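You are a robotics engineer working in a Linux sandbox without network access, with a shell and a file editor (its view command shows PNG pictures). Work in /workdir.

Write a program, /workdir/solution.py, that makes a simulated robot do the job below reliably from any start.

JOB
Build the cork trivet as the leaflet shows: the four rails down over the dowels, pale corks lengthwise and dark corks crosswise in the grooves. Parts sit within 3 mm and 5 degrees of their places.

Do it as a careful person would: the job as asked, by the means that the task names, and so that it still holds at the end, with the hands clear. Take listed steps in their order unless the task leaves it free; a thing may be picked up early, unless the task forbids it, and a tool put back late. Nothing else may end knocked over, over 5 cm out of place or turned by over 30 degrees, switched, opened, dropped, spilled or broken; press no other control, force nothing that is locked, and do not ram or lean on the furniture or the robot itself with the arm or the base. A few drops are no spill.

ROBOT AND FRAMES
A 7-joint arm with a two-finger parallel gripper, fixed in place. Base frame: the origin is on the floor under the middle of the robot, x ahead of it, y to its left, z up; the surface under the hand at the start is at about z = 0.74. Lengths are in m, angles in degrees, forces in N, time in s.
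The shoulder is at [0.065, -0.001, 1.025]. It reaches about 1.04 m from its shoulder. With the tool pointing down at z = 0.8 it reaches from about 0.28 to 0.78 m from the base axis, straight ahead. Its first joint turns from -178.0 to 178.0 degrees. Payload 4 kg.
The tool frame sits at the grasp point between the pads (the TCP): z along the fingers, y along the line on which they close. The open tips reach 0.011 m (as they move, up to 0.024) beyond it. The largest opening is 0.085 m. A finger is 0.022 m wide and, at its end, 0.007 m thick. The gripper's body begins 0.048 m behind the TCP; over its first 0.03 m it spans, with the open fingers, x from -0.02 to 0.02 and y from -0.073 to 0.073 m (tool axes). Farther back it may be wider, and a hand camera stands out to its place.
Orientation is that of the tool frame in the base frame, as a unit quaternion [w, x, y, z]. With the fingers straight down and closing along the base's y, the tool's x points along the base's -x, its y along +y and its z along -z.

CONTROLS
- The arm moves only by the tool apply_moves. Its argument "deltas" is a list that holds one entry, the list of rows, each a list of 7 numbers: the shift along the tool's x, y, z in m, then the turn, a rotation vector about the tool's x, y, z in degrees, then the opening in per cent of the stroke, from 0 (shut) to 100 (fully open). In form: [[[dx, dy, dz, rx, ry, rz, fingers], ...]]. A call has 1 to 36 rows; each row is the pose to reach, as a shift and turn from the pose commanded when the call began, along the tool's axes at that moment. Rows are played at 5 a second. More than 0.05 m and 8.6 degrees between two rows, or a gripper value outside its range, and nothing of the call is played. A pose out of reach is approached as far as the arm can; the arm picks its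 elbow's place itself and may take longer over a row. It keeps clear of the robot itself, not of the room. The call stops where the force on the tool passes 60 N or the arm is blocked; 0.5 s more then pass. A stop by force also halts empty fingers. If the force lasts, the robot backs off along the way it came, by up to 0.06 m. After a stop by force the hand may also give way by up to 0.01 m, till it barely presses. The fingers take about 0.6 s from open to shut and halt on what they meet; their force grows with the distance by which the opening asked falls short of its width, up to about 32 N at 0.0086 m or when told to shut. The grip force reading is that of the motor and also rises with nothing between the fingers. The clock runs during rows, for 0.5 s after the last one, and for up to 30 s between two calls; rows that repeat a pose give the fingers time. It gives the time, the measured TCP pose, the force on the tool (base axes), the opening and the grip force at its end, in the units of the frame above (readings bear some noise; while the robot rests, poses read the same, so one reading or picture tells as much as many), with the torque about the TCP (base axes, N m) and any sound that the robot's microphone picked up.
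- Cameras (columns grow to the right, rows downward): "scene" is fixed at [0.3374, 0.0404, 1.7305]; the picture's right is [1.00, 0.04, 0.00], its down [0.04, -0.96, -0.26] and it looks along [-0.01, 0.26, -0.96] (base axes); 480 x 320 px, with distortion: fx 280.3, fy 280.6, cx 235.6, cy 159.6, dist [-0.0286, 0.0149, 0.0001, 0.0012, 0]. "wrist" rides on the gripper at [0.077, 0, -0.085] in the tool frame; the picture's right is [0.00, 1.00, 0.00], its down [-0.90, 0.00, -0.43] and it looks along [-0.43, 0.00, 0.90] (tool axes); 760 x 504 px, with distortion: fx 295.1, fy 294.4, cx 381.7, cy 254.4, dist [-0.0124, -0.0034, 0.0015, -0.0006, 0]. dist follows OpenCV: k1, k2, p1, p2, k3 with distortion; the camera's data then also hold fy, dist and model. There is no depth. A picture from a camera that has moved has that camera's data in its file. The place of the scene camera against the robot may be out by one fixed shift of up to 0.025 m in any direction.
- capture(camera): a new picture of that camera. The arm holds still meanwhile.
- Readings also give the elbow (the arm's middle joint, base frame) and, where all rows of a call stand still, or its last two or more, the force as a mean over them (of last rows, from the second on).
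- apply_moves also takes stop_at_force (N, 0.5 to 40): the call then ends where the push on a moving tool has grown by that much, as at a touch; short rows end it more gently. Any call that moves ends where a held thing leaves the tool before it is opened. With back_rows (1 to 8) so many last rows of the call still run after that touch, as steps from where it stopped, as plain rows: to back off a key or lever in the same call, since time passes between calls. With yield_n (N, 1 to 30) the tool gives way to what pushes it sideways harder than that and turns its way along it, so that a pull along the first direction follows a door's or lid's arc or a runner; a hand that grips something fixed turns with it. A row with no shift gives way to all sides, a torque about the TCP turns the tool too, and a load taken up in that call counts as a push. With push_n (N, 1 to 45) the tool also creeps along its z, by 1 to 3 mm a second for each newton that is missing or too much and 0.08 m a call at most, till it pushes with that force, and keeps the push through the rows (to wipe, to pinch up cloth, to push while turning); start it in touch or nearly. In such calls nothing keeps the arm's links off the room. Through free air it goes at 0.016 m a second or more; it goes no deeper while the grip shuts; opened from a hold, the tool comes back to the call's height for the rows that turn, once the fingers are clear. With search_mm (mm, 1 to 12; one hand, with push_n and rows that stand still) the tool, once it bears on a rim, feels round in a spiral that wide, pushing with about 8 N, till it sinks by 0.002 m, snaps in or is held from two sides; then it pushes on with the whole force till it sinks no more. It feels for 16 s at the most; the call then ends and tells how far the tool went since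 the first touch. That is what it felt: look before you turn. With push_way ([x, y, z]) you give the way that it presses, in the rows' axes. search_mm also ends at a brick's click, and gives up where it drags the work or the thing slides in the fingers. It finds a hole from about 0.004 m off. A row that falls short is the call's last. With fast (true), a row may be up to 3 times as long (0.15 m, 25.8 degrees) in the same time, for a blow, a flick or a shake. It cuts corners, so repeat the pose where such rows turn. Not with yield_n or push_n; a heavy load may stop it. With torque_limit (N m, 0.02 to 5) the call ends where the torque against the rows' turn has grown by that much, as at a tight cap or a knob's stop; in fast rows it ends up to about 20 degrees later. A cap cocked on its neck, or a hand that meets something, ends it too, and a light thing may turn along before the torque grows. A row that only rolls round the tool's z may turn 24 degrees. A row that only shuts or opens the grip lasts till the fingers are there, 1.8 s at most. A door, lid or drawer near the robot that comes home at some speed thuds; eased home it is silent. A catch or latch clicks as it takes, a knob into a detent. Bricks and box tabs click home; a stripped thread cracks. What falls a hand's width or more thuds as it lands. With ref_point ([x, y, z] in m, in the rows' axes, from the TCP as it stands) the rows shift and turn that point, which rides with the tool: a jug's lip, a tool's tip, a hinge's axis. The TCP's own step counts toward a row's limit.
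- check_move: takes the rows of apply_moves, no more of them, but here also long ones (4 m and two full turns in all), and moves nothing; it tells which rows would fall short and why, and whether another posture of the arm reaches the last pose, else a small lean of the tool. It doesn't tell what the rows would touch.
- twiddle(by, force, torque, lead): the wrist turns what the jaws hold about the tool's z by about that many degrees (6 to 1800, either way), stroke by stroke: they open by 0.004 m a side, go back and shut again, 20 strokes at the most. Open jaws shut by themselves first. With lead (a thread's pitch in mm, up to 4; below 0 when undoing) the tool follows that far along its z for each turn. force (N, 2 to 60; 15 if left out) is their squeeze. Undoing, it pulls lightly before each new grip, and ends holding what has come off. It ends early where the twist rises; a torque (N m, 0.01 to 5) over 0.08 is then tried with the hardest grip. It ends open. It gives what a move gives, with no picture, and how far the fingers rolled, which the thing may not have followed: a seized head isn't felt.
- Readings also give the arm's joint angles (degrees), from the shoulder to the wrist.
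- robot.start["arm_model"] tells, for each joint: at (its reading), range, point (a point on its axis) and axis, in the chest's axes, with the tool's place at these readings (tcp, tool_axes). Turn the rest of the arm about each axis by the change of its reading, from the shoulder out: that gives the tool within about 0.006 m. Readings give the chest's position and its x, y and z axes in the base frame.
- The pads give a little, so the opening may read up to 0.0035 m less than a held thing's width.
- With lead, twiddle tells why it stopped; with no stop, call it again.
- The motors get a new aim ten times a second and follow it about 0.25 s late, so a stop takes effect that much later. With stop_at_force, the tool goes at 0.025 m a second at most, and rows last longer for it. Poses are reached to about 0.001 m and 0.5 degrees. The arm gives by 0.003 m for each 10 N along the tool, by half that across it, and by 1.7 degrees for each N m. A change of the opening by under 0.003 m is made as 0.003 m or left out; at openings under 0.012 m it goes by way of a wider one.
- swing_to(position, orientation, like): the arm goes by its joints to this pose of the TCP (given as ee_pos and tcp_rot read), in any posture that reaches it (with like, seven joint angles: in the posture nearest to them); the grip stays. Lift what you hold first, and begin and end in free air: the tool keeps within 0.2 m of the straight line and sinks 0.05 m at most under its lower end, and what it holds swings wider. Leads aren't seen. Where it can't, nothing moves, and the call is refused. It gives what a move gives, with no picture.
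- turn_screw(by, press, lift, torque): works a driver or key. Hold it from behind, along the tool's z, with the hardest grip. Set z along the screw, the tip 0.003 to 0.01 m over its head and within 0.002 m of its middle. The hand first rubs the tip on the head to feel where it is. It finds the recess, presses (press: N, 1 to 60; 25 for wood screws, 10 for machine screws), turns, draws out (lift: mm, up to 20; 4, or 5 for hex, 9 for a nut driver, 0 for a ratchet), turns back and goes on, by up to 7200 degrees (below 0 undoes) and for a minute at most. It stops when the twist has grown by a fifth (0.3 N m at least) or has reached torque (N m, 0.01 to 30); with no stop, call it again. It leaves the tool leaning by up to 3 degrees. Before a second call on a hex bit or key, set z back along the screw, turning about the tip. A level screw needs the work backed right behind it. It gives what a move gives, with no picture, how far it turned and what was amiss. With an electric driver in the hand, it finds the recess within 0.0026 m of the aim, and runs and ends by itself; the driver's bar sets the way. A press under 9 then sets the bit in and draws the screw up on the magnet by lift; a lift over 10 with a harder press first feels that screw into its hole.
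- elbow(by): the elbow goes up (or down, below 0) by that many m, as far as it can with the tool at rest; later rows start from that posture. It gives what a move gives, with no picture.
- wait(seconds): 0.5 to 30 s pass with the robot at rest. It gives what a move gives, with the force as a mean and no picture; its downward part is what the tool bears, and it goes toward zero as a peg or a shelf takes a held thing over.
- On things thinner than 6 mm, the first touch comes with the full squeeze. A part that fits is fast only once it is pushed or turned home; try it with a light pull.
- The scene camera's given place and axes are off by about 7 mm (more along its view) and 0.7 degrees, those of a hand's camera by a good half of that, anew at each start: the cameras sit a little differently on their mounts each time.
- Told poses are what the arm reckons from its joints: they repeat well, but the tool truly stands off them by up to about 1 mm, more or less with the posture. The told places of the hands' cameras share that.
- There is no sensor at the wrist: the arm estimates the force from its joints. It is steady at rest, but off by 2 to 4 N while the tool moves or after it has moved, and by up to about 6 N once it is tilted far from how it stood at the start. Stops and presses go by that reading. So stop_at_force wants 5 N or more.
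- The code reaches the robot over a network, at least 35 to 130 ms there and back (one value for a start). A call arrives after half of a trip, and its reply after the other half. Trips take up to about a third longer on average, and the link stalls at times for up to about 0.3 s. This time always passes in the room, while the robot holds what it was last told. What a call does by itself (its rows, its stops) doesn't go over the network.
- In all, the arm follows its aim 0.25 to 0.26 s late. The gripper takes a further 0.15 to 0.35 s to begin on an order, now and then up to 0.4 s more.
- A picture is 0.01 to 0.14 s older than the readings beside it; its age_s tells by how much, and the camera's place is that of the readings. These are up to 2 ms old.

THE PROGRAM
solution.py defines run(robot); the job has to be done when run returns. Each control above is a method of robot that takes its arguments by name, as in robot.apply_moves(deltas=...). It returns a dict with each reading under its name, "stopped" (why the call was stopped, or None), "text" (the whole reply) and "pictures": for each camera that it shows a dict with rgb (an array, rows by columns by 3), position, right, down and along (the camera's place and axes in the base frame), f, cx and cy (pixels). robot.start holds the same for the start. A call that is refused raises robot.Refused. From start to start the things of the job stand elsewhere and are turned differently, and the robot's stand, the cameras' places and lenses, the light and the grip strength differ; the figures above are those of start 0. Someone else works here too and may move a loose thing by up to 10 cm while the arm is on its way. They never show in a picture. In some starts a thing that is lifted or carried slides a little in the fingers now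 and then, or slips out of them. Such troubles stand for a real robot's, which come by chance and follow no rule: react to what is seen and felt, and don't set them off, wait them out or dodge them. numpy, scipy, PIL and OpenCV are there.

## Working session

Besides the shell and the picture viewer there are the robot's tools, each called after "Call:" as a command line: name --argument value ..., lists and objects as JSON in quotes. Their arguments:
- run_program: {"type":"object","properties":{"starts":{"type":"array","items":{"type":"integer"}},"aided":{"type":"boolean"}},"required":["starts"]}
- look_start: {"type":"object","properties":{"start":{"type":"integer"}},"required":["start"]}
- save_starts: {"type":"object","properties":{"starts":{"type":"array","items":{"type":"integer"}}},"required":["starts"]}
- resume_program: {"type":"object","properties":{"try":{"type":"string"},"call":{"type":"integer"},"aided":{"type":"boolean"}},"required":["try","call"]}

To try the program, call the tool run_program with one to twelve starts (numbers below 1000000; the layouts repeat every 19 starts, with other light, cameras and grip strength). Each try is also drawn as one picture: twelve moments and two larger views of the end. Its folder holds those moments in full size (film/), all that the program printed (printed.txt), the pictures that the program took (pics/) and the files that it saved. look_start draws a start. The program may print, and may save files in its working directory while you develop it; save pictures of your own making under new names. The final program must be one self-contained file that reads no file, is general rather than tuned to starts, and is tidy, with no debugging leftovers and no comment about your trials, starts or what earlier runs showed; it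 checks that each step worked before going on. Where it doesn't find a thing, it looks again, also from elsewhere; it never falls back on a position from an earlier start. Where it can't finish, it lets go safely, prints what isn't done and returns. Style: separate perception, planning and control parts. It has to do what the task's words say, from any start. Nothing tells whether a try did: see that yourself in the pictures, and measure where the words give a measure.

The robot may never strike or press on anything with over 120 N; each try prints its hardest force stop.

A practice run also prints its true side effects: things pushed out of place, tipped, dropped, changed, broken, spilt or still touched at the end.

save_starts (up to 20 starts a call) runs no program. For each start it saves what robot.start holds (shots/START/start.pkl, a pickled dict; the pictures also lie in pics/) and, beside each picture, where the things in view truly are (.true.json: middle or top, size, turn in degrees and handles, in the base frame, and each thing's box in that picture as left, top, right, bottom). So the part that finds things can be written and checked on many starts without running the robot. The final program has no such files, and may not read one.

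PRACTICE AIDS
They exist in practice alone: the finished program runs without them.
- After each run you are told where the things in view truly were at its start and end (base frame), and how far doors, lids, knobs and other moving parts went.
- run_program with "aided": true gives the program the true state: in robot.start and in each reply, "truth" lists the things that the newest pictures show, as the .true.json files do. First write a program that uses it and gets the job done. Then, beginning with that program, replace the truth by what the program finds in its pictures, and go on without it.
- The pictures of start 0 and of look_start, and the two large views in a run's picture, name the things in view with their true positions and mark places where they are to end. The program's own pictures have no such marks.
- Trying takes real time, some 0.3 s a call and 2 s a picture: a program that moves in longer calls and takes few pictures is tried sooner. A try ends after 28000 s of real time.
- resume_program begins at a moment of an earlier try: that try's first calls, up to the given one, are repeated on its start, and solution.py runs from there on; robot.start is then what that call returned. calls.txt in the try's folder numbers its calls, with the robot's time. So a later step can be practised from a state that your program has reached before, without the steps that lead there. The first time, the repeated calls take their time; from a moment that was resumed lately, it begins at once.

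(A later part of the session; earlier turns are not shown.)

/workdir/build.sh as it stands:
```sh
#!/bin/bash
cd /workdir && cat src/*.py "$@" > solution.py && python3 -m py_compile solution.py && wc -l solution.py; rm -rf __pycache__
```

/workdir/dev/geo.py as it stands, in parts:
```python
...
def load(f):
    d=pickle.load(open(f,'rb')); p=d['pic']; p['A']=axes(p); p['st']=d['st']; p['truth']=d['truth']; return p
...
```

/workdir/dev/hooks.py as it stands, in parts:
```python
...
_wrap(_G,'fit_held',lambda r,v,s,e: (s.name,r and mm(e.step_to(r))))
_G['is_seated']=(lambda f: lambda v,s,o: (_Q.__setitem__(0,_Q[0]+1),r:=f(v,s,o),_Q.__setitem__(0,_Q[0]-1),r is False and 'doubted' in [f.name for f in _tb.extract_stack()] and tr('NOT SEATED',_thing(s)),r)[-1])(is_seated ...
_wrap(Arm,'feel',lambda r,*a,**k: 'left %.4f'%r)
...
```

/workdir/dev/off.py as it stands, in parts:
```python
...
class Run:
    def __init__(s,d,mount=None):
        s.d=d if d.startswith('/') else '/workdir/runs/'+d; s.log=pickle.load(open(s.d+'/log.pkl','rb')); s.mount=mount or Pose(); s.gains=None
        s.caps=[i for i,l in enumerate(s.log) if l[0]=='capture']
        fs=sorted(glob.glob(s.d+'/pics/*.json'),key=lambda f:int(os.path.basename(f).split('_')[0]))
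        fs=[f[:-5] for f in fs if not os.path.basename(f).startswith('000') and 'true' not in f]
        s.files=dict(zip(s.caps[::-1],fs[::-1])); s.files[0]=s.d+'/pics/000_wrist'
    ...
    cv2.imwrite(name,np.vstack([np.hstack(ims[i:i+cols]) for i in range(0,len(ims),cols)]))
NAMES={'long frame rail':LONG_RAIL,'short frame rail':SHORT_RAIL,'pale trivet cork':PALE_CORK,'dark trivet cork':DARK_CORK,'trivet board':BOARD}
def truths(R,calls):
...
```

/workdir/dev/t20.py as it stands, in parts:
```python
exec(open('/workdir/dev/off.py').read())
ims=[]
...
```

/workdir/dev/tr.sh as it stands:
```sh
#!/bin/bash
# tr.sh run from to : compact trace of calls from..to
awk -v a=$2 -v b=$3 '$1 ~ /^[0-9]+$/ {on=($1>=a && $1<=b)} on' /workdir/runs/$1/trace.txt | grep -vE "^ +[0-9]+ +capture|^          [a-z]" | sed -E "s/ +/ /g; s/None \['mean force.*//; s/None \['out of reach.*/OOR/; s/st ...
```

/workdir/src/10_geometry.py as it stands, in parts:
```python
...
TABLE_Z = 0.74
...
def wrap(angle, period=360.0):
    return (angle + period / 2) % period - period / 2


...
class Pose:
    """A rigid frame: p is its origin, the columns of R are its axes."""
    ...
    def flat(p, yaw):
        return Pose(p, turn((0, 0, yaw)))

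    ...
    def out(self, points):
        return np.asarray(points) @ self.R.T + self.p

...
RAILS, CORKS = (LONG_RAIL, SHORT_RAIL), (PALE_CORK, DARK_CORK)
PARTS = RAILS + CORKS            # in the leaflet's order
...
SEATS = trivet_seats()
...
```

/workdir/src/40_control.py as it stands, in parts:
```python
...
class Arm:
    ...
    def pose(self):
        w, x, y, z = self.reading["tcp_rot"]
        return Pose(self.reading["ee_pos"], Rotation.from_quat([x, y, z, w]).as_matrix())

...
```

View /workdir/v/a.png

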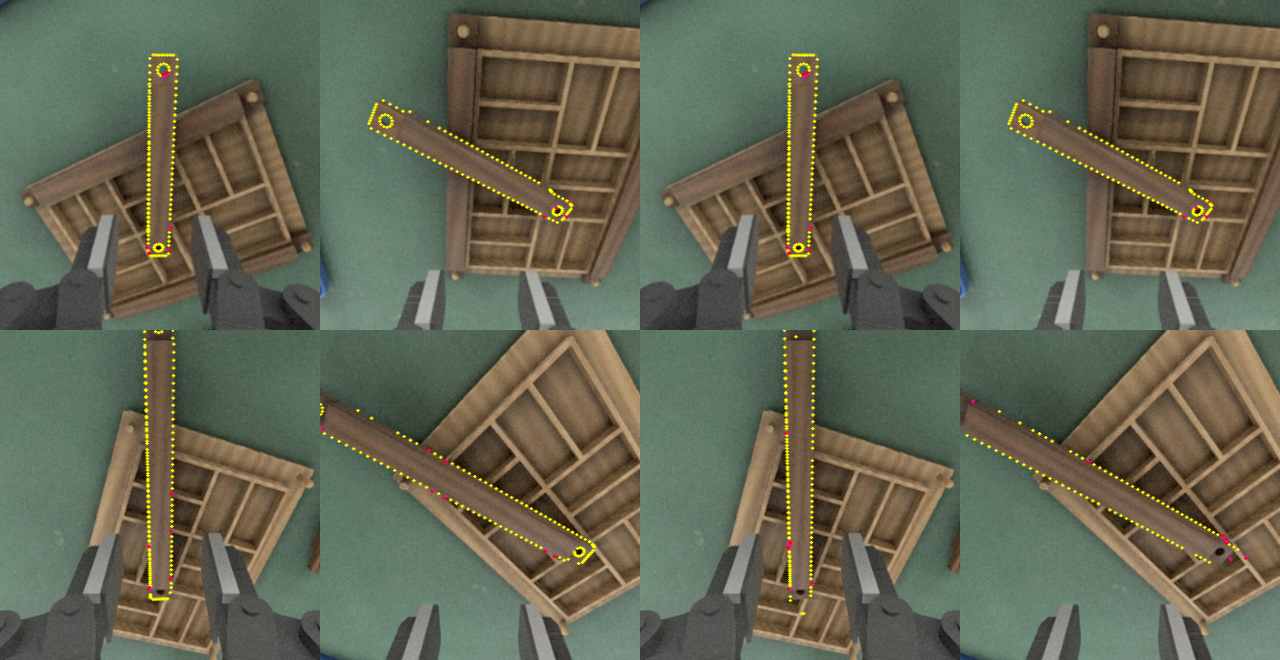

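```bash
cd /workdir && cat > dev/check.py <<'EOF'
"""worst deviation of each part from its seat, from the last logged truth (1 mm / 1 deg resolution)"""
exec(open('/workdir/dev/off.py').read())
for d in sys.argv[1:]:
    log=pickle.load(open(d+'/log.pkl','rb')); T=[l[2]['truth'] for l in log if isinstance(l[2],dict) and l[2].get('truth')][-1]
    b=[t for t in T if t['name']=='trivet board'][0]; best=None
    for h in(0,180):
        B=Pose.flat((*b['centre'][:2],TABLE_Z),b['yaw']+h); out=[]
        for t in T:
            sh=NAMES.get(t['name'])
            if sh in PARTS:
                s=min((s for s in SEATS if s.shape is sh),key=lambda s:np.linalg.norm(B.out(s.pose.p)-t['centre']))
                out.append((np.linalg.norm(B.out(s.pose.p)-t['centre'])*1e3,abs(wrap(t['yaw']+90*(sh in CORKS)-B.yaw-s.pose.yaw,180)),SEATS.index(s)))
        if best is None or max(out)<max(best): best=out
    tr=open(d+'/trace.txt').read()
    print(os.path.basename(d),'parts',len({o[2] for o in best}),'worst %.1f mm %.0f deg'%(max(best)[0],max(o[1] for o in best)),'wiggles',tr.count(' wiggle '),'inserts',tr.count('> insert'),'doubts',tr.count('NOT SEATED'),'side',tr.count('> side_view'))
EOF
python3 dev/check.py runs/02[013]_*; sed -i 's/^SALT.*/SALT,P_RAIL,P_CORK,P_BOARD=1,.7,.3,.8/' dev/exp_drop.py; ./build.sh dev/hooks.py dev/exp_drop.py
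```

```text
020_start11 parts 15 worst 2.0 mm 1 deg wiggles 0 inserts 20 doubts 0 side 2
020_start18 parts 15 worst 1.5 mm 1 deg wiggles 0 inserts 19 doubts 0 side 0
020_start7 parts 15 worst 2.5 mm 0 deg wiggles 0 inserts 17 doubts 0 side 1
020_start9 parts 5 worst 319.6 mm 70 deg wiggles 0 inserts 0 doubts 0 side 0
021_start27 parts 15 worst 1.8 mm 1 deg wiggles 0 inserts 18 doubts 0 side 10
021_start29 parts 15 worst 1.2 mm 1 deg wiggles 0 inserts 17 doubts 1 side 2
021_start31 parts 15 worst 1.5 mm 1 deg wiggles 0 inserts 17 doubts 0 side 0
021_start33 parts 15 worst 2.1 mm 0 deg wiggles 0 inserts 16 doubts 0 side 0
021_start34 parts 15 worst 1.2 mm 1 deg wiggles 0 inserts 18 doubts 0 side 0
021_start9 parts 15 worst 1.6 mm 0 deg wiggles 0 inserts 20 doubts 6 side 9
023_start23 parts 15 worst 1.9 mm 0 deg wiggles 1 inserts 16 doubts 0 side 15
023_start24 parts 15 worst 1.7 mm 0 deg wiggles 0 inserts 17 doubts 0 side 11
023_start35 parts 6 worst 412.6 mm 85 deg wiggles 0 inserts 1 doubts 0 side 24
1831 solution.py
```

Call:
run_program --starts '[35,32,36,26]' --aided true

```text
start 35: the program ran to its end; ended at 1140 s after 594 calls; force stops 1, the hardest at 60 N; side effects: none; picture: runs/024_start35/film.png
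truly, at the start (base frame, m): trivet board middle [0.478, 0.383, 0.752], turned -110.0 degrees; pale trivet cork middle [0.193, 0.511, 0.756], turned 38.0 degrees; pale trivet cork middle [0.237, 0.549, 0.756], turned 41.0 degrees; pale trivet cork middle [0.28, 0.586, 0.756], turned 44.0 degrees; pale trivet cork middle [0.249, 0.447, 0.756], turned 38.0 degrees; pale trivet cork middle [0.292, 0.484, 0.756], turned 41.0 degrees; pale trivet cork middle [0.335, 0.521, 0.756], turned 44.0 degrees; dark trivet cork middle [0.626, 0.082, 0.756], turned 139.0 degrees; dark trivet cork middle [0.672, 0.047, 0.756], turned 142.0 degrees; dark trivet cork middle [0.717, 0.012, 0.756], turned 145.0 degrees; dark trivet cork middle [0.679, 0.149, 0.756], turned 139.0 degrees; dark trivet cork middle [0.724, 0.114, 0.756], turned 142.0 degrees; dark trivet cork middle [0.769, 0.079, 0.756], turned 145.0 degrees; long frame rail middle [0.31, 0.26, 0.748], turned -39.0 degrees; long frame rail middle [0.424, 0.217, 0.748], turned -50.0 degrees; short frame rail middle [0.129, 0.629, 0.748], turned -129.0 degrees
truly, at the end (base frame, m): trivet board middle [0.477, 0.382, 0.752], turned -110.0 degrees; pale trivet cork middle [0.484, 0.44, 0.76], turned -20.0 degrees; pale trivet cork middle [0.49, 0.378, 0.76], turned 160.0 degrees; pale trivet cork middle [0.445, 0.336, 0.76], turned -20.0 degrees; pale trivet cork middle [0.458, 0.45, 0.76], turned -21.0 degrees; pale trivet cork middle [0.516, 0.368, 0.76], turned -20.0 degrees; pale trivet cork middle [0.419, 0.346, 0.76], turned -20.0 degrees; dark trivet cork middle [0.526, 0.438, 0.76], turned -110.0 degrees; dark trivet cork middle [0.446, 0.379, 0.76], turned -110.0 degrees; dark trivet cork middle [0.48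, 0.308, 0.76], turned -110.0 degrees; dark trivet cork middle [0.456, 0.405, 0.76], turned -110.0 degrees; dark trivet cork middle [0.519, 0.412, 0.76], turned -110.0 degrees; dark trivet cork middle [0.49, 0.333, 0.76], turned -110.0 degrees; long frame rail middle [0.539, 0.36, 0.756], turned 70.0 degrees; long frame rail middle [0.416, 0.405, 0.756], turned 69.0 degrees; short frame rail middle [0.445, 0.295, 0.756], turned 160.0 degrees
Trouble: PROVOKED at 0 call 45: long rail over board [ 15. -39.].
Trouble: PROVOKED at 2 call 128: short rail over board [-18. -49.].
Trouble: PROVOKED at 3 call 188: short rail over board [-26. -12.].
Trouble: PROVOKED at 4 call 252: pale cork over board [ 15. -74.].
Trouble: a move was not completed: stopped in row 1: the force on the tool passed its limit at 60 N (the readings are from after the stop); the commanded pose is now the measured one.
Trouble: PROVOKED at 5 call 316: pale cork over board [101.  75.].
Trouble: PROVOKED at 7 call 381: pale cork at pick.
Trouble: the fingers did not close on the pale cork as planned.
Trouble: PROVOKED at 15 call 558: dark cork over board [-68. -55.].
The trivet is built.

start 32: the program ran to its end; ended at 894 s after 486 calls; force stops 0; side effects: none; picture: runs/024_start32/film.png
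truly, at the start (base frame, m): trivet board middle [0.496, -0.037, 0.752], turned -94.0 degrees; pale trivet cork middle [0.454, 0.385, 0.756], turned -20.0 degrees; pale trivet cork middle [0.508, 0.368, 0.756], turned -17.0 degrees; pale trivet cork middle [0.563, 0.351, 0.756], turned -14.0 degrees; pale trivet cork middle [0.429, 0.304, 0.756], turned -20.0 degrees; pale trivet cork middle [0.483, 0.287, 0.756], turned -17.0 degrees; pale trivet cork middle [0.537, 0.269, 0.756], turned -14.0 degrees; dark trivet cork middle [0.555, -0.271, 0.756], turned 72.0 degrees; dark trivet cork middle [0.541, -0.327, 0.756], turned 75.0 degrees; dark trivet cork middle [0.526, -0.382, 0.756], turned 78.0 degrees; dark trivet cork middle [0.637, -0.293, 0.756], turned 72.0 degrees; dark trivet cork middle [0.623, -0.348, 0.756], turned 75.0 degrees; dark trivet cork middle [0.609, -0.403, 0.756], turned 78.0 degrees; long frame rail middle [0.297, 0.157, 0.748], turned -94.0 degrees; long frame rail middle [0.338, -0.102, 0.748], turned -78.0 degrees; short frame rail middle [0.549, 0.139, 0.748], turned 155.0 degrees
truly, at the end (base frame, m): trivet board middle [0.494, -0.038, 0.752], turned -93.0 degrees; pale trivet cork middle [0.483, 0.017, 0.76], turned -3.0 degrees; pale trivet cork middle [0.456, 0.021, 0.76], turned -3.0 degrees; pale trivet cork middle [0.509, -0.037, 0.76], turned -3.0 degrees; pale trivet cork middle [0.535, -0.04, 0.76], turned -3.0 degrees; pale trivet cork middle [0.477, -0.092, 0.76], turned -4.0 degrees; pale trivet cork middle [0.449, -0.092, 0.76], turned -4.0 degrees; dark trivet cork middle [0.527, 0.03, 0.76], turned -94.0 degrees; dark trivet cork middle [0.525, 0.002, 0.76], turned -93.0 degrees; dark trivet cork middle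 [0.467, -0.023, 0.76], turned 87.0 degrees; dark trivet cork middle [0.518, -0.109, 0.76], turned -93.0 degrees; dark trivet cork middle [0.467, -0.05, 0.76], turned -93.0 degrees; dark trivet cork middle [0.52, -0.081, 0.76], turned -93.0 degrees; long frame rail middle [0.429, -0.035, 0.756], turned 87.0 degrees; long frame rail middle [0.56, -0.042, 0.756], turned -93.0 degrees; short frame rail middle [0.489, -0.132, 0.756], turned 177.0 degrees
Trouble: PROVOKED at 1 call 70: long rail over board [78.  9.].
Trouble: PROVOKED at 2 call 144: short rail over board [73. 19.].
Trouble: PROVOKED at 3 call 206: short rail over board [-18.  29.].
Trouble: PROVOKED at 12 call 404: dark cork over board [-34. -67.].
The trivet is built.

start 36: the program ran to its end; ended at 1063 s after 543 calls; force stops 0; side effects: none; picture: runs/024_start36/film.png
truly, at the start (base frame, m): trivet board middle [0.5, 0.296, 0.752], turned 46.0 degrees; pale trivet cork middle [0.119, 0.487, 0.756], turned 65.0 degrees; pale trivet cork middle [0.14, 0.54, 0.756], turned 68.0 degrees; pale trivet cork middle [0.161, 0.593, 0.756], turned 71.0 degrees; pale trivet cork middle [0.198, 0.455, 0.756], turned 65.0 degrees; pale trivet cork middle [0.219, 0.508, 0.756], turned 68.0 degrees; pale trivet cork middle [0.24, 0.561, 0.756], turned 71.0 degrees; dark trivet cork middle [0.595, 0.075, 0.756], turned 119.0 degrees; dark trivet cork middle [0.625, 0.026, 0.756], turned 122.0 degrees; dark trivet cork middle [0.655, -0.022, 0.756], turned 125.0 degrees; dark trivet cork middle [0.667, 0.12, 0.756], turned 119.0 degrees; dark trivet cork middle [0.697, 0.071, 0.756], turned 122.0 degrees; dark trivet cork middle [0.727, 0.023, 0.756], turned 125.0 degrees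; long frame rail middle [0.311, 0.226, 0.748], turned -46.0 degrees; long frame rail middle [0.38, 0.089, 0.748], turned -46.0 degrees; short frame rail middle [0.335, 0.264, 0.748], turned -47.0 degrees
truly, at the end (base frame, m): trivet board middle [0.501, 0.29, 0.752], turned 48.0 degrees; pale trivet cork middle [0.119, 0.487, 0.756], turned 65.0 degrees; pale trivet cork middle [0.14, 0.54, 0.756], turned 68.0 degrees; pale trivet cork middle [0.161, 0.593, 0.756], turned 71.0 degrees; pale trivet cork middle [0.198, 0.455, 0.756], turned 65.0 degrees; pale trivet cork middle [0.219, 0.508, 0.756], turned 68.0 degrees; pale trivet cork middle [0.24, 0.561, 0.756], turned 71.0 degrees; dark trivet cork middle [0.595, 0.075, 0.756], turned 119.0 degrees; dark trivet cork middle [0.625, 0.026, 0.756], turned 122.0 degrees; dark trivet cork middle [0.655, -0.022, 0.756], turned 125.0 degrees; dark trivet cork middle [0.667, 0.12, 0.756], turned 119.0 degrees; dark trivet cork middle [0.697, 0.071, 0.756], turned 122.0 degrees; dark trivet cork middle [0.727, 0.023, 0.756], turned 125.0 degrees; long frame rail middle [0.55, 0.246, 0.756], turned -132.0 degrees; long frame rail middle [0.452, 0.334, 0.756], turned 48.0 degrees; short frame rail middle [0.341, 0.321, 0.748], turned -132.0 degrees
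Trouble: PROVOKED at 0 call 47: long rail over board [85. 65.].
Trouble: the fingers did not close on the long rail as planned.
Trouble: PROVOKED at 2 call 144: short rail over board [-71.  -5.].
Trouble: the short rail is not felt in its seat.
Trouble: the short rail does not go into its seat.
Trouble: the short rail does not go into its seat.
Trouble: the short rail does not go into its seat.
Trouble: the short rail is not felt in its seat.
Trouble: the short rail does not go into its seat.
Not done: 2 x short rail, 6 x pale cork, 6 x dark cork.

start 26: the program ran to its end; ended at 1008 s after 541 calls; force stops 0; side effects: none; picture: runs/024_start26/film.png
truly, at the start (base frame, m): trivet board middle [0.458, 0.046, 0.752], turned 3.0 degrees; pale trivet cork middle [0.316, 0.391, 0.756], turned -25.0 degrees; pale trivet cork middle [0.368, 0.369, 0.756], turned -22.0 degrees; pale trivet cork middle [0.421, 0.348, 0.756], turned -19.0 degrees; pale trivet cork middle [0.283, 0.312, 0.756], turned -25.0 degrees; pale trivet cork middle [0.336, 0.291, 0.756], turned -22.0 degrees; pale trivet cork middle [0.389, 0.269, 0.756], turned -19.0 degrees; dark trivet cork middle [0.287, -0.273, 0.756], turned 88.0 degrees; dark trivet cork middle [0.287, -0.33, 0.756], turned 91.0 degrees; dark trivet cork middle [0.288, -0.387, 0.756], turned 94.0 degrees; dark trivet cork middle [0.372, -0.272, 0.756], turned 88.0 degrees; dark trivet cork middle [0.372, -0.329, 0.756], turned 91.0 degrees; dark trivet cork middle [0.373, -0.386, 0.756], turned 94.0 degrees; long frame rail middle [0.27, -0.021, 0.748], turned -88.0 degrees; long frame rail middle [0.316, -0.056, 0.748], turned -85.0 degrees; short frame rail middle [0.453, 0.169, 0.748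], turned -5.0 degrees
truly, at the end (base frame, m): trivet board middle [0.46, 0.045, 0.752], turned 3.0 degrees; pale trivet cork middle [0.459, 0.059, 0.76], turned 93.0 degrees; pale trivet cork middle [0.406, 0.029, 0.76], turned -87.0 degrees; pale trivet cork middle [0.457, 0.087, 0.76], turned 93.0 degrees; pale trivet cork middle [0.407, 0.001, 0.76], turned -87.0 degrees; pale trivet cork middle [0.516, 0.034, 0.76], turned 93.0 degrees; pale trivet cork middle [0.518, 0.007, 0.76], turned -87.0 degrees; dark trivet cork middle [0.416, 0.07, 0.76], turned 3.0 degrees; dark trivet cork middle [0.389, 0.069, 0.76], turned -177.0 degrees; dark trivet cork middle [0.448, 0.017, 0.76], turned -177.0 degrees; dark trivet cork middle [0.528, 0.076, 0.76], turned -177.0 degrees; dark trivet cork middle [0.5, 0.075, 0.76], turned -177.0 degrees; dark trivet cork middle [0.475, 0.017, 0.76], turned -177.0 degrees; long frame rail middle [0.456, 0.111, 0.756], turned 3.0 degrees; long frame rail middle [0.463, -0.02, 0.756], turned -177.0 degrees; short frame rail middle [0.553, 0.051, 0.756], turned 93.0 degrees
Trouble: PROVOKED at 0 call 50: long rail over board [-34.  36.].
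Trouble: PROVOKED at 1 call 122: long rail over board [ 76. -77.].
Trouble: the fingers did not close on the short rail as planned.
Trouble: PROVOKED at 3 call 235: short rail at pick.
Trouble: PROVOKED at 6 call 326: pale cork over board [ 93. -87.].
Trouble: PROVOKED at 8 call 384: pale cork at pick.
The trivet is built.
```

```bash
cd /workdir && dev/tr.sh 024_start36 47 235 | grep -E "!! (sight|assem|pick)|choose_part|fit_level|fit_propped|find_strays|plan_grasp|plan_rest|on_dowels|feel|wiggle|> (press_home|set_down)" | head -60; echo; n=$(grep "passed its limit" runs/024_start35/trace.txt | head -1 | awk '{print $1}'); dev/tr.sh 024_start35 $((n-12)) $((n+1)) | grep -v fit_part
```

```text
 66 choose_part long rail [0.4995,0.435,0.7481] 171 up[0.0,0.0,-1.0] 
 66 plan_grasp ([0.4829,0.4376,0.775],'lean',[0.0,0.0,-0.0],'tw -55',0.034,False,float64(-52.0)) 
 68 fit_level 0.95/0.61 long rail [0.4998,0.4346,0.7478] 171 up[-0.0,0.0,-1.0] 
 70 fit_level 0.84/0.58 long rail [0.5,0.4346,0.7474] 171 up[-0.0,0.0,-1.0] 
 70 fit_propped 0.88/0.83 long rail [0.4999,0.4348,0.7472] 171 up[-0.01,0.05,-1.0] 
 70 plan_grasp ([0.4827,0.4364,0.7739],'lean',[2.0,-1.0,0.0],'tw -55',0.034,False,float64(-52.0)) 
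 72 feel left 0.0001 
 75 !! pick the fingers did not close on the long rail as planned
 94 choose_part long rail [0.3804,0.0895,0.7481] 134 up[-0.0,-0.0,1.0] 
 94 plan_grasp ([0.3861,0.0836,0.773],'lean',[0.0,-0.0,0.0],'tw -60',0.034,True_,float64(0.0)) 
 96 fit_level 0.97/0.64 long rail [0.3805,0.0894,0.7479] 135 up[-0.0,-0.0,1.0] 
 98 fit_level 0.92/0.70 long rail [0.3805,0.0894,0.7475] 134 up[-0.0,0.0,1.0] 
 98 fit_propped 0.91/0.92 long rail [0.3801,0.0892,0.7467] 134 up[0.0,0.03,1.0] 
 98 plan_grasp ([0.3864,0.0839,0.7716],'lean',[-1.0,1.0,0.0],'tw -61',0.034,True_,float64(0.0)) 
 100 feel left 0.0002 
 107 feel left -0.0004 
 108 on_dowels (True_,[0.29,-0.18,1.22,-0.04,-0.12,-179.99]) 
 110 > press_home
 112 feel left 0.0069 
 115 choose_part long rail [0.4994,0.4348,0.7475] 171 up[0.0,0.0,-1.0] 
 115 plan_grasp ([0.4581,0.4413,0.7744],'lean',[0.0,0.0,-0.0],'tw -57',0.034,False,float64(-52.0)) 
 117 fit_level 0.99/1.00 long rail [0.4968,0.4352,0.749] 171 up[-0.0,-0.0,1.0] 
 117 plan_grasp ([0.4887,0.4365,0.774],'lean',[0.0,-0.0,0.0],'tw 125',0.034,True_,float64(0.0)) 
 120 feel left 0.0002 
 127 feel left -0.0001 
 128 on_dowels (True_,[-0.24,-0.08,-0.42,-0.28,-3.44,0.09]) 
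 130 > press_home
 132 feel left 0.0070 
 135 choose_part short rail [0.5552,0.163,0.7478] 52 up[-0.0,-0.0,1.0] 
 135 plan_grasp ([0.5518,0.1585,0.7728],'lean',[-0.0,0.0,0.0],'tw 34',0.034,True_,float64(0.0)) 
 137 fit_level 1.00/0.86 short rail [0.5561,0.1626,0.7469] 52 up[0.0,0.0,1.0] 
 137 plan_grasp ([0.5526,0.1581,0.7719],'lean',[0.0,-0.0,0.0],'tw 34',0.034,True_,float64(0.0)) 
 139 feel left 0.0000 
 165 find_strays short rail | short rail [0.4682,0.234,0.7663] -140 up[-0.01,0.02,1.0] 
 166 choose_part short rail [0.4682,0.234,0.7663] -140 up[-0.01,0.02,1.0] 
 166 plan_grasp ([0.4634,0.2305,0.7912],'lean',[-0.0,-1.0,0.0],'tw 10',0.034,False_,float64(0.0)) 
 168 fit_level 0.60/0.46 short rail [0.4582,0.2263,0.7489] -140 up[0.0,-0.0,1.0] 
 170 fit_level 0.35/0.16 short rail [0.4592,0.2273,0.748] -140 up[-0.0,-0.0,1.0] 
 170 fit_propped 0.93/0.86 short rail [0.4678,0.2341,0.7662] -140 up[-0.01,-0.04,1.0] 
 170 plan_grasp ([0.4639,0.2296,0.791],'lean',[2.0,1.0,-0.0],'tw 12',0.034,False_,float64(0.0)) 
 172 feel left 0.0001 
 175 > set_down
 175 plan_rest ([0.5156,0.1364,0.773],'lean',[0.0,-0.0,0.0],'tw 23') 
 177 feel left 0.0002 
 179 choose_part short rail [0.5208,0.14,0.748] -140 up[-0.0,0.0,1.0] 
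 179 plan_grasp ([0.5165,0.1364,0.773],'lean',[0.0,-0.0,0.0],'tw 23',0.034,True_,float64(0.0)) 
 181 fit_level 1.00/0.96 short rail [0.521,0.1392,0.7468] -140 up[-0.0,-0.0,1.0] 
 181 plan_grasp ([0.5166,0.1356,0.7718],'lean',[0.0,-0.0,0.0],'tw 23',0.034,True_,float64(0.0)) 
 183 feel left 0.0005 
 190 feel left 0.0039 
 191 wiggle left -0.0004 
 192 on_dowels (False_,[-0.12,-0.95,3.02,-0.13,3.43,0.43]) 
 197 feel left 0.0031 
 198 wiggle left 0.0001 
 199 on_dowels (True_,[-0.06,-0.13,3.38,-0.19,2.15,0.14]) 
 201 > press_home
 203 feel left 0.0123 
 205 feel left 0.0180 
 206 !! assemble the short rail is not felt in its seat
 227 find_strays short rail | short rail [0.5645,0.3635,0.7594] 136 up[-0.09,-0.04,1.0] 

 263 mv 9 t=503 [0.2904,-0.5127,1.1017] j [-85,42,-39,42,14,102,87] g 0.0848 F [-0.8,-1.1,1.1]
 265 mv 9 t=507 [0.0017,-0.562,1.1015] j [-113,42,-34,40,10,102,90] g 0.0848 F [-0.1,-0.3,0.7]
 266 > find_furniture
 266 > plan_of
 266 find_leaflet leaflet [0.628,0.48,0.74] -44 up[0.0,-0.34,0.94] 
 266 > plan_of
 266 > plan_of
 266 find_parts 
 266 > plan_of
 266 > inspect
 266 > view_board
 267 mv 36 t=525 [0.4864,0.3526,0.8773] j [36,40,-16,85,26,55,-90] g 0.0848 F [-1.0,-2.0,1.9]
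 268 mv 3 t=526 [0.4211,0.4042,0.8614] j [43,41,-19,86,29,55,-94] g 0.0848 F [-0.5,-0.2,1.6]
 269 fit_board 0.99/0.93 [0.8,1.42,-0.73,-0.04,0.03,-1.5] 
 269 > fetch
 269 choose_part pale cork [0.3847,0.4594,0.7578] 110 up[0.0,-0.0,1.0] 
 269 > settle
 269 plan_grasp ([0.3847,0.4594,0.7807],'lean',[0.0,0.0,-0.0],'tw -35',0.064,True,0.0) 
 270 mv 7 t=528 [0.3845,0.4589,0.861] j [37,48,-33,76,27,63,-54] g 0.064 F [-1.2,-0.2,0.3]
 270 > sight_part
 271 fit_level 1.00/0.76 pale cork [0.3853,0.4588,0.7587] 118 up[0.0,-0.0,1.0] 
 271 > settle
 271 > pick
 271 plan_grasp ([0.3853,0.4588,0.7816],'lean',[0.0,0.0,-0.0],'tw -27',0.054,True,0.0) 
 272 mv 3 t=530 [0.3857,0.4585,0.8116] j [37,53,-34,78,31,59,-49] g 0.054 F [-1.5,-2.0,0.9]
 273 mv 8 t=532 [0.3851,0.4588,0.782] j [38,55,-32,79,33,55,-50] g 0.054 F [-0.4,-1.1,0.6]
 273 feel left 0.0004 
 274 mv 1 t=533 [0.3852,0.4606,0.7883] j [38,54,-33,79,32,56,-50] g 0.008 F [-0.6,1.4,1.9] TOUCH1
 274 !! pick a move was not completed: TOUCH1
 274 !! fetch a move was not completed: TOUCH1
 275 mv 3 t=534 [0.3857,0.4593,0.8175] j [38,52,-33,78,31,59,-49] g 0.0 F [-1.2,-1.0,0.7] None ['stops so far: 1,the hardest at 60 N']
 275 > take_stock
 275 > sweep
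```

View /workdir/runs/024_start36/film.png

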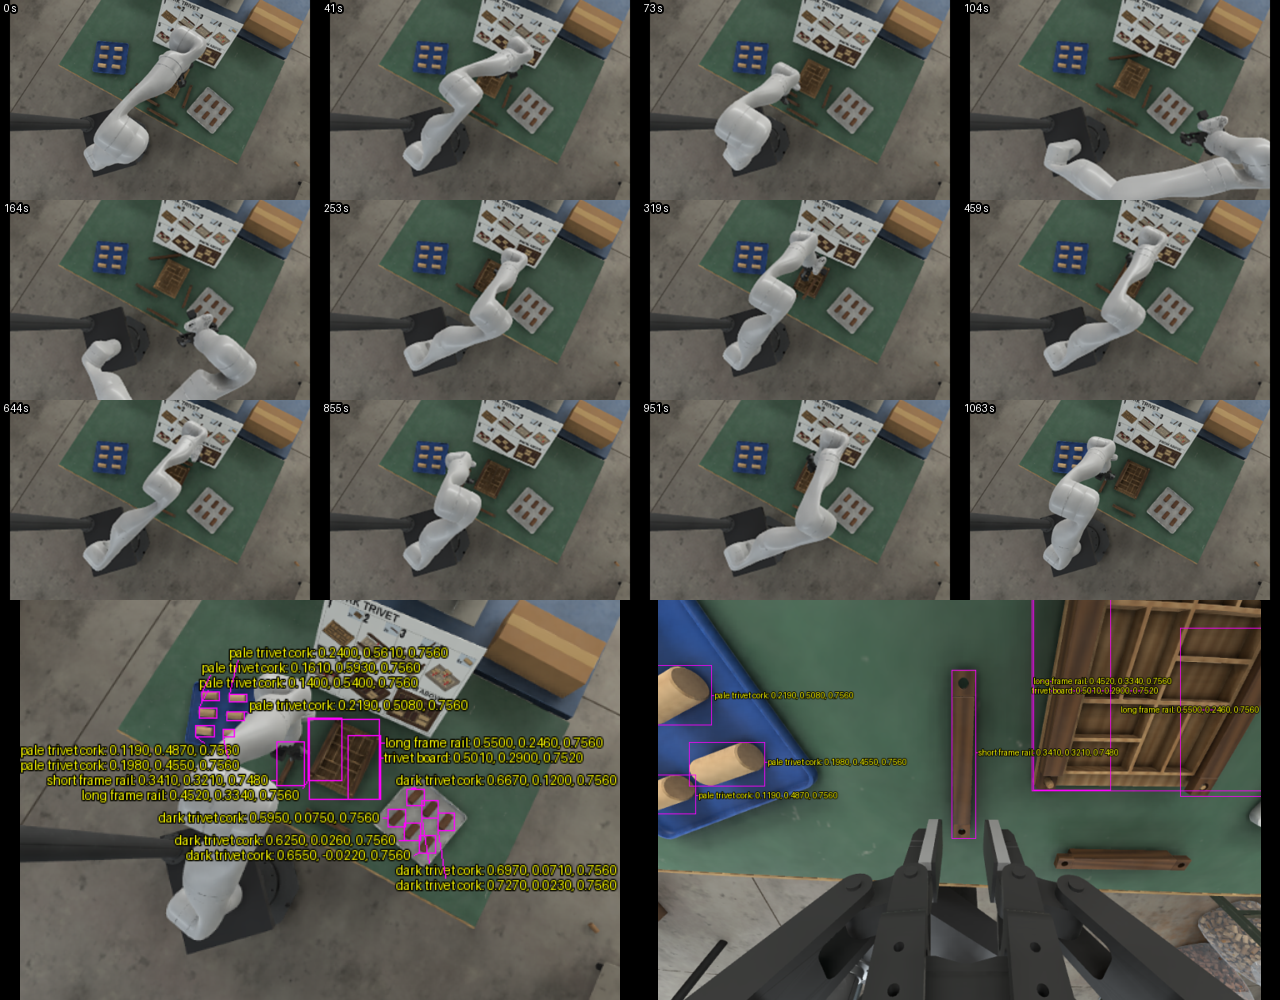

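```bash
cd /workdir && wc -l src/*.py && cat src/00_head.py src/10_geometry.py
```

```text
   16 src/00_head.py
  343 src/10_geometry.py
  263 src/20_perception.py
  279 src/25_detection.py
  348 src/30_planning.py
  122 src/40_control.py
  362 src/50_job.py
 1733 total
"""Builds the cork trivet in the leaflet's order: long rails, short rails, pale corks, dark corks.

Parts: geometry (frames and the shapes of the kit), perception (model fits in the hand camera's
pictures), planning (reach, clearance, grasps), control (arm moves) and the job itself.
Lengths are in metres, angles in degrees.
"""
import contextlib
import functools
import itertools
import math
from dataclasses import dataclass, field

import cv2
import numpy as np
from scipy.spatial.transform import Rotation


# ======================================================================================
# Geometry
# ======================================================================================

UP = np.array([0.0, 0.0, 1.0])
TABLE_Z = 0.74
SHOULDER = np.array([0.06, 0.0, 1.025])

PITCH = 0.0554                   # of the squares that hold two grooves each
RIB = 0.003
PLATE_HALF = (0.1014, 0.0737)
PLATE_EDGE, PLATE_TOP, RIB_TOP, DOWEL_TOP = 0.0065, 0.008, 0.0185, 0.024
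RAIL_SIDE = 0.016
HOLE_RADIUS = 0.0035
CORK_RADIUS, CORK_LENGTH, CORK_CHAMFER = 0.012, 0.049, 0.0004


def unit(v):
    return v / np.maximum(np.linalg.norm(v, axis=-1, keepdims=True), 1e-12)


def wrap(angle, period=360.0):
    return (angle + period / 2) % period - period / 2


def bearing(v):
    return math.degrees(math.atan2(v[1], v[0]))


def direction(angle):
    return np.array([math.cos(math.radians(angle)), math.sin(math.radians(angle)), 0.0])


def turn(rotvec):
    return Rotation.from_rotvec(np.radians(rotvec)).as_matrix()


class Pose:
    """A rigid frame: p is its origin, the columns of R are its axes."""

    def __init__(self, p=(0, 0, 0), R=None):
        self.p = np.array(p, float)
        self.R = np.eye(3) if R is None else np.array(R, float)

    @staticmethod
    def flat(p, yaw):
        return Pose(p, turn((0, 0, yaw)))

    def __matmul__(self, other):
        return Pose(self.R @ other.p + self.p, self.R @ other.R)

    def inverse(self):
        return Pose(-self.R.T @ self.p, self.R.T)

    def out(self, points):
        return np.asarray(points) @ self.R.T + self.p

    def into(self, points):
        return (np.asarray(points) - self.p) @ self.R

    def shifted(self, by):
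        return Pose(self.p + by, self.R)

    def nudged(self, step):
        """Moved along (m) and about (degrees) its own axes."""
        return self @ Pose(step[:3], turn(step[3:]))

    def step_to(self, other):
        local = self.inverse() @ other
        return np.r_[local.p, Rotation.from_matrix(local.R).as_rotvec(degrees=True)]

    @property
    def yaw(self):
        return bearing(self.R[:, 0])


@dataclass
class Edges:
    """Points on edges, the way that each edge runs, and the way off the surface it bounds."""
    points: np.ndarray
    along: np.ndarray
    off: np.ndarray

    def __getitem__(self, keep):
        return Edges(self.points[keep], self.along[keep], self.off[keep])

    def __len__(self):
        return len(self.points)

    def beside(self, eye, by):
        """Points just off the surface, as the edges are seen from `eye`."""
        aside = unit(np.cross(self.points - eye, self.along))
        return self.points + by * aside * np.sign((aside * self.off).sum(1))[:, None]

    @staticmethod
    def line(a, b, off, spacing=0.004, inset=0.002):
        a, b = np.array(a, float), np.array(b, float)
        length = np.linalg.norm(b - a)
        along = (b - a) / length
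        at = np.linspace(inset, length - inset, max(2, int(length / spacing)))
        return Edges(a + at[:, None] * along, np.tile(along, (len(at), 1)),
                     np.tile(np.array(off, float), (len(at), 1)))

    @staticmethod
    def join(parts):
        return Edges(*(np.concatenate([getattr(e, name) for e in parts])
                       for name in ("points", "along", "off")))


class Box:
    def __init__(self, low, high):
        self.low, self.high = np.minimum(low, high), np.maximum(low, high)
        self.corners = np.array(list(itertools.product(*zip(self.low, self.high))))

    def distance(self, points):
        beyond = np.maximum(self.low - points, points - self.high)
        return np.linalg.norm(np.maximum(beyond, 0), axis=-1) + np.minimum(beyond.max(-1), 0)

    def entry(self, eye, rays):
        """How far along each ray it is met; infinite for a miss."""
        rays = np.where(np.abs(rays) < 1e-9, 1e-9, rays)
        a, b = (self.low - eye) / rays, (self.high - eye) / rays
        near, far = np.minimum(a, b).max(-1), np.maximum(a, b).min(-1)
        return np.where((near < far) & (far > 0), near, np.inf)

    def skin(self, spacing):
        """Points all over its surface."""
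        grid = np.stack(np.meshgrid(*(np.linspace(a, b, 1 + math.ceil((b - a) / spacing))
                                      for a, b in zip(self.low, self.high))), -1).reshape(-1, 3)
        return grid[self.distance(grid) > -1e-6]

    def outline(self, eye):
        parts, ends = [], (self.low, self.high)
        for k, side_i, side_j in itertools.product(range(3), (0, 1), (0, 1)):
            i, j = (k + 1) % 3, (k + 2) % 3
            a, b, off = self.low.copy(), self.high.copy(), np.zeros(3)
            a[i] = b[i] = ends[side_i][i]
            a[j] = b[j] = ends[side_j][j]
            off[i], off[j] = 2 * side_i - 1, 2 * side_j - 1
            facing = (eye - a) * off > 0
            if facing[i] != facing[j]:
                short = b[k] - a[k] < 0.02
                parts.append(Edges.line(a, b, unit(off), 0.002 if short else 0.004))
        return Edges.join(parts)


class Cylinder:
    """Centred on the origin, with its axis along x."""

    def __init__(self, radius, length):
        self.radius, self.half = radius, length / 2
        angles = np.linspace(0, 2 * np.pi, 36, endpoint=False)
        self.spokes = np.c_[0 * angles, np.cos(angles), np.sin(angles)]
        self.corners = np.concatenate(
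            [self.spokes * radius + (end, 0, 0) for end in (-self.half, self.half)])

    def distance(self, points):
        beyond = np.stack([np.abs(points[..., 0]) - self.half,
                           np.linalg.norm(points[..., 1:], axis=-1) - self.radius], -1)
        return np.linalg.norm(np.maximum(beyond, 0), axis=-1) + np.minimum(beyond.max(-1), 0)

    def skin(self, spacing):
        stations = np.linspace(-self.half, self.half, 1 + math.ceil(2 * self.half / spacing))
        return np.concatenate([self.spokes[::3] * self.radius + (x, 0, 0) for x in stations])

    def entry(self, eye, rays):
        rays = np.where(np.abs(rays) < 1e-9, 1e-9, rays)
        a, b = (rays[..., 1:] ** 2).sum(-1), rays[..., 1:] @ eye[1:]
        square = b * b - a * (eye[1:] @ eye[1:] - self.radius ** 2)
        root = np.sqrt(np.maximum(square, 0))
        cap_a, cap_b = (-self.half - eye[0]) / rays[..., 0], (self.half - eye[0]) / rays[..., 0]
        near = np.maximum((-b - root) / a, np.minimum(cap_a, cap_b))
        far = np.minimum((-b + root) / a, np.maximum(cap_a, cap_b))
        return np.where((square > 0) & (near < far) & (far > 0), near, np.inf)

    def outline(self, eye):
        parts, axis = [], np.array([1.0, 0, 0])
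        graze = math.acos(min(1.0, self.radius / max(np.linalg.norm(eye[1:]), 1e-9)))
        for angle in math.atan2(eye[2], eye[1]) + np.array([-graze, graze]):
            spoke = np.array([0, math.cos(angle), math.sin(angle)])
            parts.append(Edges.line(spoke * self.radius - axis * self.half,
                                    spoke * self.radius + axis * self.half, spoke, 0.002, 0.003))
        for end in (-1, 1):
            rim = self.spokes * self.radius + end * self.half * axis
            lit = ((eye - rim) * self.spokes).sum(1)
            keep = ((lit > 0) != (end * eye[0] > self.half)) & (np.abs(lit) > 0.3 * np.abs(lit).max())
            parts.append(Edges(rim, np.cross(axis, self.spokes), unit(self.spokes + end * axis))[keep])
        return Edges.join(parts)


class Shape:
    """A kind of thing, made of boxes and cylinders in its own frame (x along it, z up)."""

    def __init__(self, name, material, solids):
        self.name, self.material, self.solids = name, material, solids
        self.corners = np.concatenate([solid.corners for solid in solids])
        self.skin = np.concatenate([solid.skin(0.008) for solid in solids])
        self.length, self.width = np.ptp(self.corners[:, :2], axis=0)

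    def distance(self, points):
        return np.min([solid.distance(points) for solid in self.solids], axis=0)

    def entry(self, eye, rays):
        return np.min([solid.entry(eye, rays) for solid in self.solids], axis=0)

    def depth(self, R):
        """How far it reaches below its middle when it is turned by R."""
        return -(self.corners @ R[2]).min()

    def outline(self, eye):
        edges = Edges.join([solid.outline(eye) for solid in self.solids])
        if len(self.solids) == 1:
            return edges
        return edges[np.isinf(self.entry(eye, edges.beside(eye, 0.0004) - eye))]


def rail_shape(name, half_length, tab_side):
    """A square bar with half-lapped ends; tab_side is -1 for low tabs and 1 for high ones."""
    h = RAIL_SIDE / 2
    body = half_length - RAIL_SIDE
    shape = Shape(name, "rail", [Box((-half_length, -h, 0), (half_length, h, tab_side * h)),
                                 Box((-body, -h, 0), (body, h, -tab_side * h))])
    shape.tab_side, shape.hole_x = tab_side, half_length - h
    return shape


LONG_RAIL = rail_shape("long rail", PLATE_HALF[0], -1)
SHORT_RAIL = rail_shape("short rail", PLATE_HALF[1], 1)
PALE_CORK = Shape("pale cork", "pale", [Cylinder(CORK_RADIUS, CORK_LENGTH - 2 * CORK_CHAMFER)])
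DARK_CORK = Shape("dark cork", "dark", [Cylinder(CORK_RADIUS, CORK_LENGTH - 2 * CORK_CHAMFER)])
RAILS, CORKS = (LONG_RAIL, SHORT_RAIL), (PALE_CORK, DARK_CORK)
PARTS = RAILS + CORKS            # in the leaflet's order

WALL_HALF = (1.5 * PITCH + RIB / 2, PITCH + RIB / 2)
BOARD = Shape("board", "board", [
    Box((-PLATE_HALF[0], -PLATE_HALF[1], 0), (*PLATE_HALF, PLATE_EDGE)),
    Box((-WALL_HALF[0], -WALL_HALF[1], PLATE_EDGE), (*WALL_HALF, RIB_TOP))])
DOWELS = Shape("dowels", "board", [
    Box((x - 0.003, y - 0.003, 0), (x + 0.003, y + 0.003, DOWEL_TOP))
    for x in (-LONG_RAIL.hole_x, LONG_RAIL.hole_x) for y in (-SHORT_RAIL.hole_x, SHORT_RAIL.hole_x)])

LEAFLET_WIDTH, LEAFLET_LEAN = 0.42, 20.0
LEAFLET = Shape("leaflet", "paper", [       # x along its foot, z up its face, with a margin all round
    Box((-LEAFLET_WIDTH / 2 - 0.015, -0.008, -0.01), (LEAFLET_WIDTH / 2 + 0.015, 0.12, 0.295))])


@dataclass(eq=False)
class Thing:
    shape: Shape
    pose: Pose

    def distance(self, points):
        return self.shape.distance(self.pose.into(points))

    def entry(self, eye, rays):
        return self.shape.entry(self.pose.into(eye), rays @ self.pose.R)

    @property
    def skin(self):
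        return self.pose.out(self.shape.skin)

    def is_on_table(self):
        return self.pose.p[2] < TABLE_Z + self.shape.width / 2 + 0.003

    def on_axis(self, stations):
        return self.pose.out(np.asarray(stations)[:, None] * (1, 0, 0))

    def is_explained(self, others, eye):
        """Whether much of it lies in other parts or, seen from `eye`, right along them: then it is none of its own."""
        core = self.on_axis(np.linspace(-0.5, 0.5, 11) * self.shape.length)
        covered = np.zeros(len(core), bool)
        for other in others:
            covered |= other.distance(core) < 0.003
            if abs(self.pose.R[:, 0] @ other.pose.R[:, 0]) > 0.97:
                seen = other.pose.into(eye + (core - eye) * (other.pose.p[2] - eye[2]) / (core - eye)[:, 2:])
                covered |= (np.abs(seen[:, :2]) < (other.shape.length / 2, other.shape.width / 3)).all(1)
        return covered.mean() > 0.4

    def lies_in(self, place):
        """Whether it is the right part for a place, within 5 degrees of it and, seen from above, within 3 mm."""
        there = place.pose.inverse() @ self.pose
        right_way_up = self.shape in CORKS or there.R[2, 2] > 0.9
        return (self.shape is place.shape and right_way_up and np.linalg.norm(there.p[:2]) < 0.003
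                and abs(there.R[0, 0]) > math.cos(math.radians(5)))


def trivet_seats():
    """The place of each part in the board's frame, in the leaflet's order."""
    rail_z = PLATE_TOP + RAIL_SIDE / 2
    seats = [Thing(LONG_RAIL, Pose((0, side * SHORT_RAIL.hole_x, rail_z))) for side in (-1, 1)]
    seats += [Thing(SHORT_RAIL, Pose.flat((side * LONG_RAIL.hole_x, 0, rail_z), 90)) for side in (-1, 1)]
    for shape, parity, yaw in ((PALE_CORK, 0, 0), (DARK_CORK, 1, 90)):
        for i, j, side in itertools.product(range(3), range(2), (-1, 1)):
            if (i + j) % 2 == parity:
                square = Pose.flat(((i - 1) * PITCH, (j - 0.5) * PITCH, PLATE_TOP + CORK_RADIUS), yaw)
                seats.append(Thing(shape, square @ Pose((0, side * PITCH / 4, 0))))
    return seats


SEATS = trivet_seats()
GROOVES = [seat for seat in SEATS if seat.shape in CORKS]
GROOVE_HALF = ((PITCH - RIB) / 2, (PITCH / 2 - RIB) / 2)


def rib_edges():
    """The rims of the twelve grooves, where the light rib tops end."""
    parts, (a, b) = [], GROOVE_HALF
    for groove, side in itertools.product(GROOVES, (-1, 1)):
        rim = Pose((*groove.pose.p[:2], RIB_TOP), groove.pose.R)
        parts.append(Edges.line(*rim.out([(-a, side * b, 0), (a, side * b, 0)]), -side * rim.R[:, 1], 0.007, 0.005))
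        parts.append(Edges.line(*rim.out([(side * a, -b, 0), (side * a, b, 0)]), -side * rim.R[:, 0], 0.007, 0.004))
    return Edges.join(parts)


RIB_EDGES = rib_edges()

CAMERA_AT = np.array([0.077, 0.0, -0.085])      # in the tool frame
SIGHT_SLANT = 11.5               # from the tool's z to the middle of the view that the fingers leave free
MAX_OPENING = 0.085
PAD_HALF, PAD_THICK = 0.011, 0.007


def tip_reach(opening):
    """How far the finger tips stand beyond the TCP: they swing out as they close."""
    return 0.024 - 0.057 * (1 - math.sqrt(1 - ((opening / 2 - 0.006) / 0.057) ** 2))


def finger_boxes(opening):
    """Pads and links of both fingers, in the tool frame."""
    tip, y = tip_reach(opening), opening / 2
    return [box for side in (-1, 1) for box in (
        Box((-PAD_HALF, side * y, tip - 0.038), (PAD_HALF, side * (y + PAD_THICK), tip)),
        Box((-0.008, side * y, tip - 0.05), (0.008, side * (y + 0.013), tip - 0.014)),
        Box((-0.014, side * (y + 0.004), tip - 0.06), (0.014, side * (y + 0.032), tip - 0.036)),
        Box((-0.02, side * min(y + 0.004, 0.012), -0.08), (0.02, side * (0.058 + 0.35 * y), tip - 0.05)))]


PALM = Box((-0.02, -0.045, -0.08), (0.02, 0.045, -0.048))
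HAND_BOXES = [PALM,
              Box((-0.06, -0.045, -0.15), (0.045, 0.045, -0.08)),
              Box((0.055, -0.02, -0.125), (0.11, 0.02, -0.072)),
              Box((-0.047, -0.05, -0.31), (0.085, 0.05, -0.13))]
```

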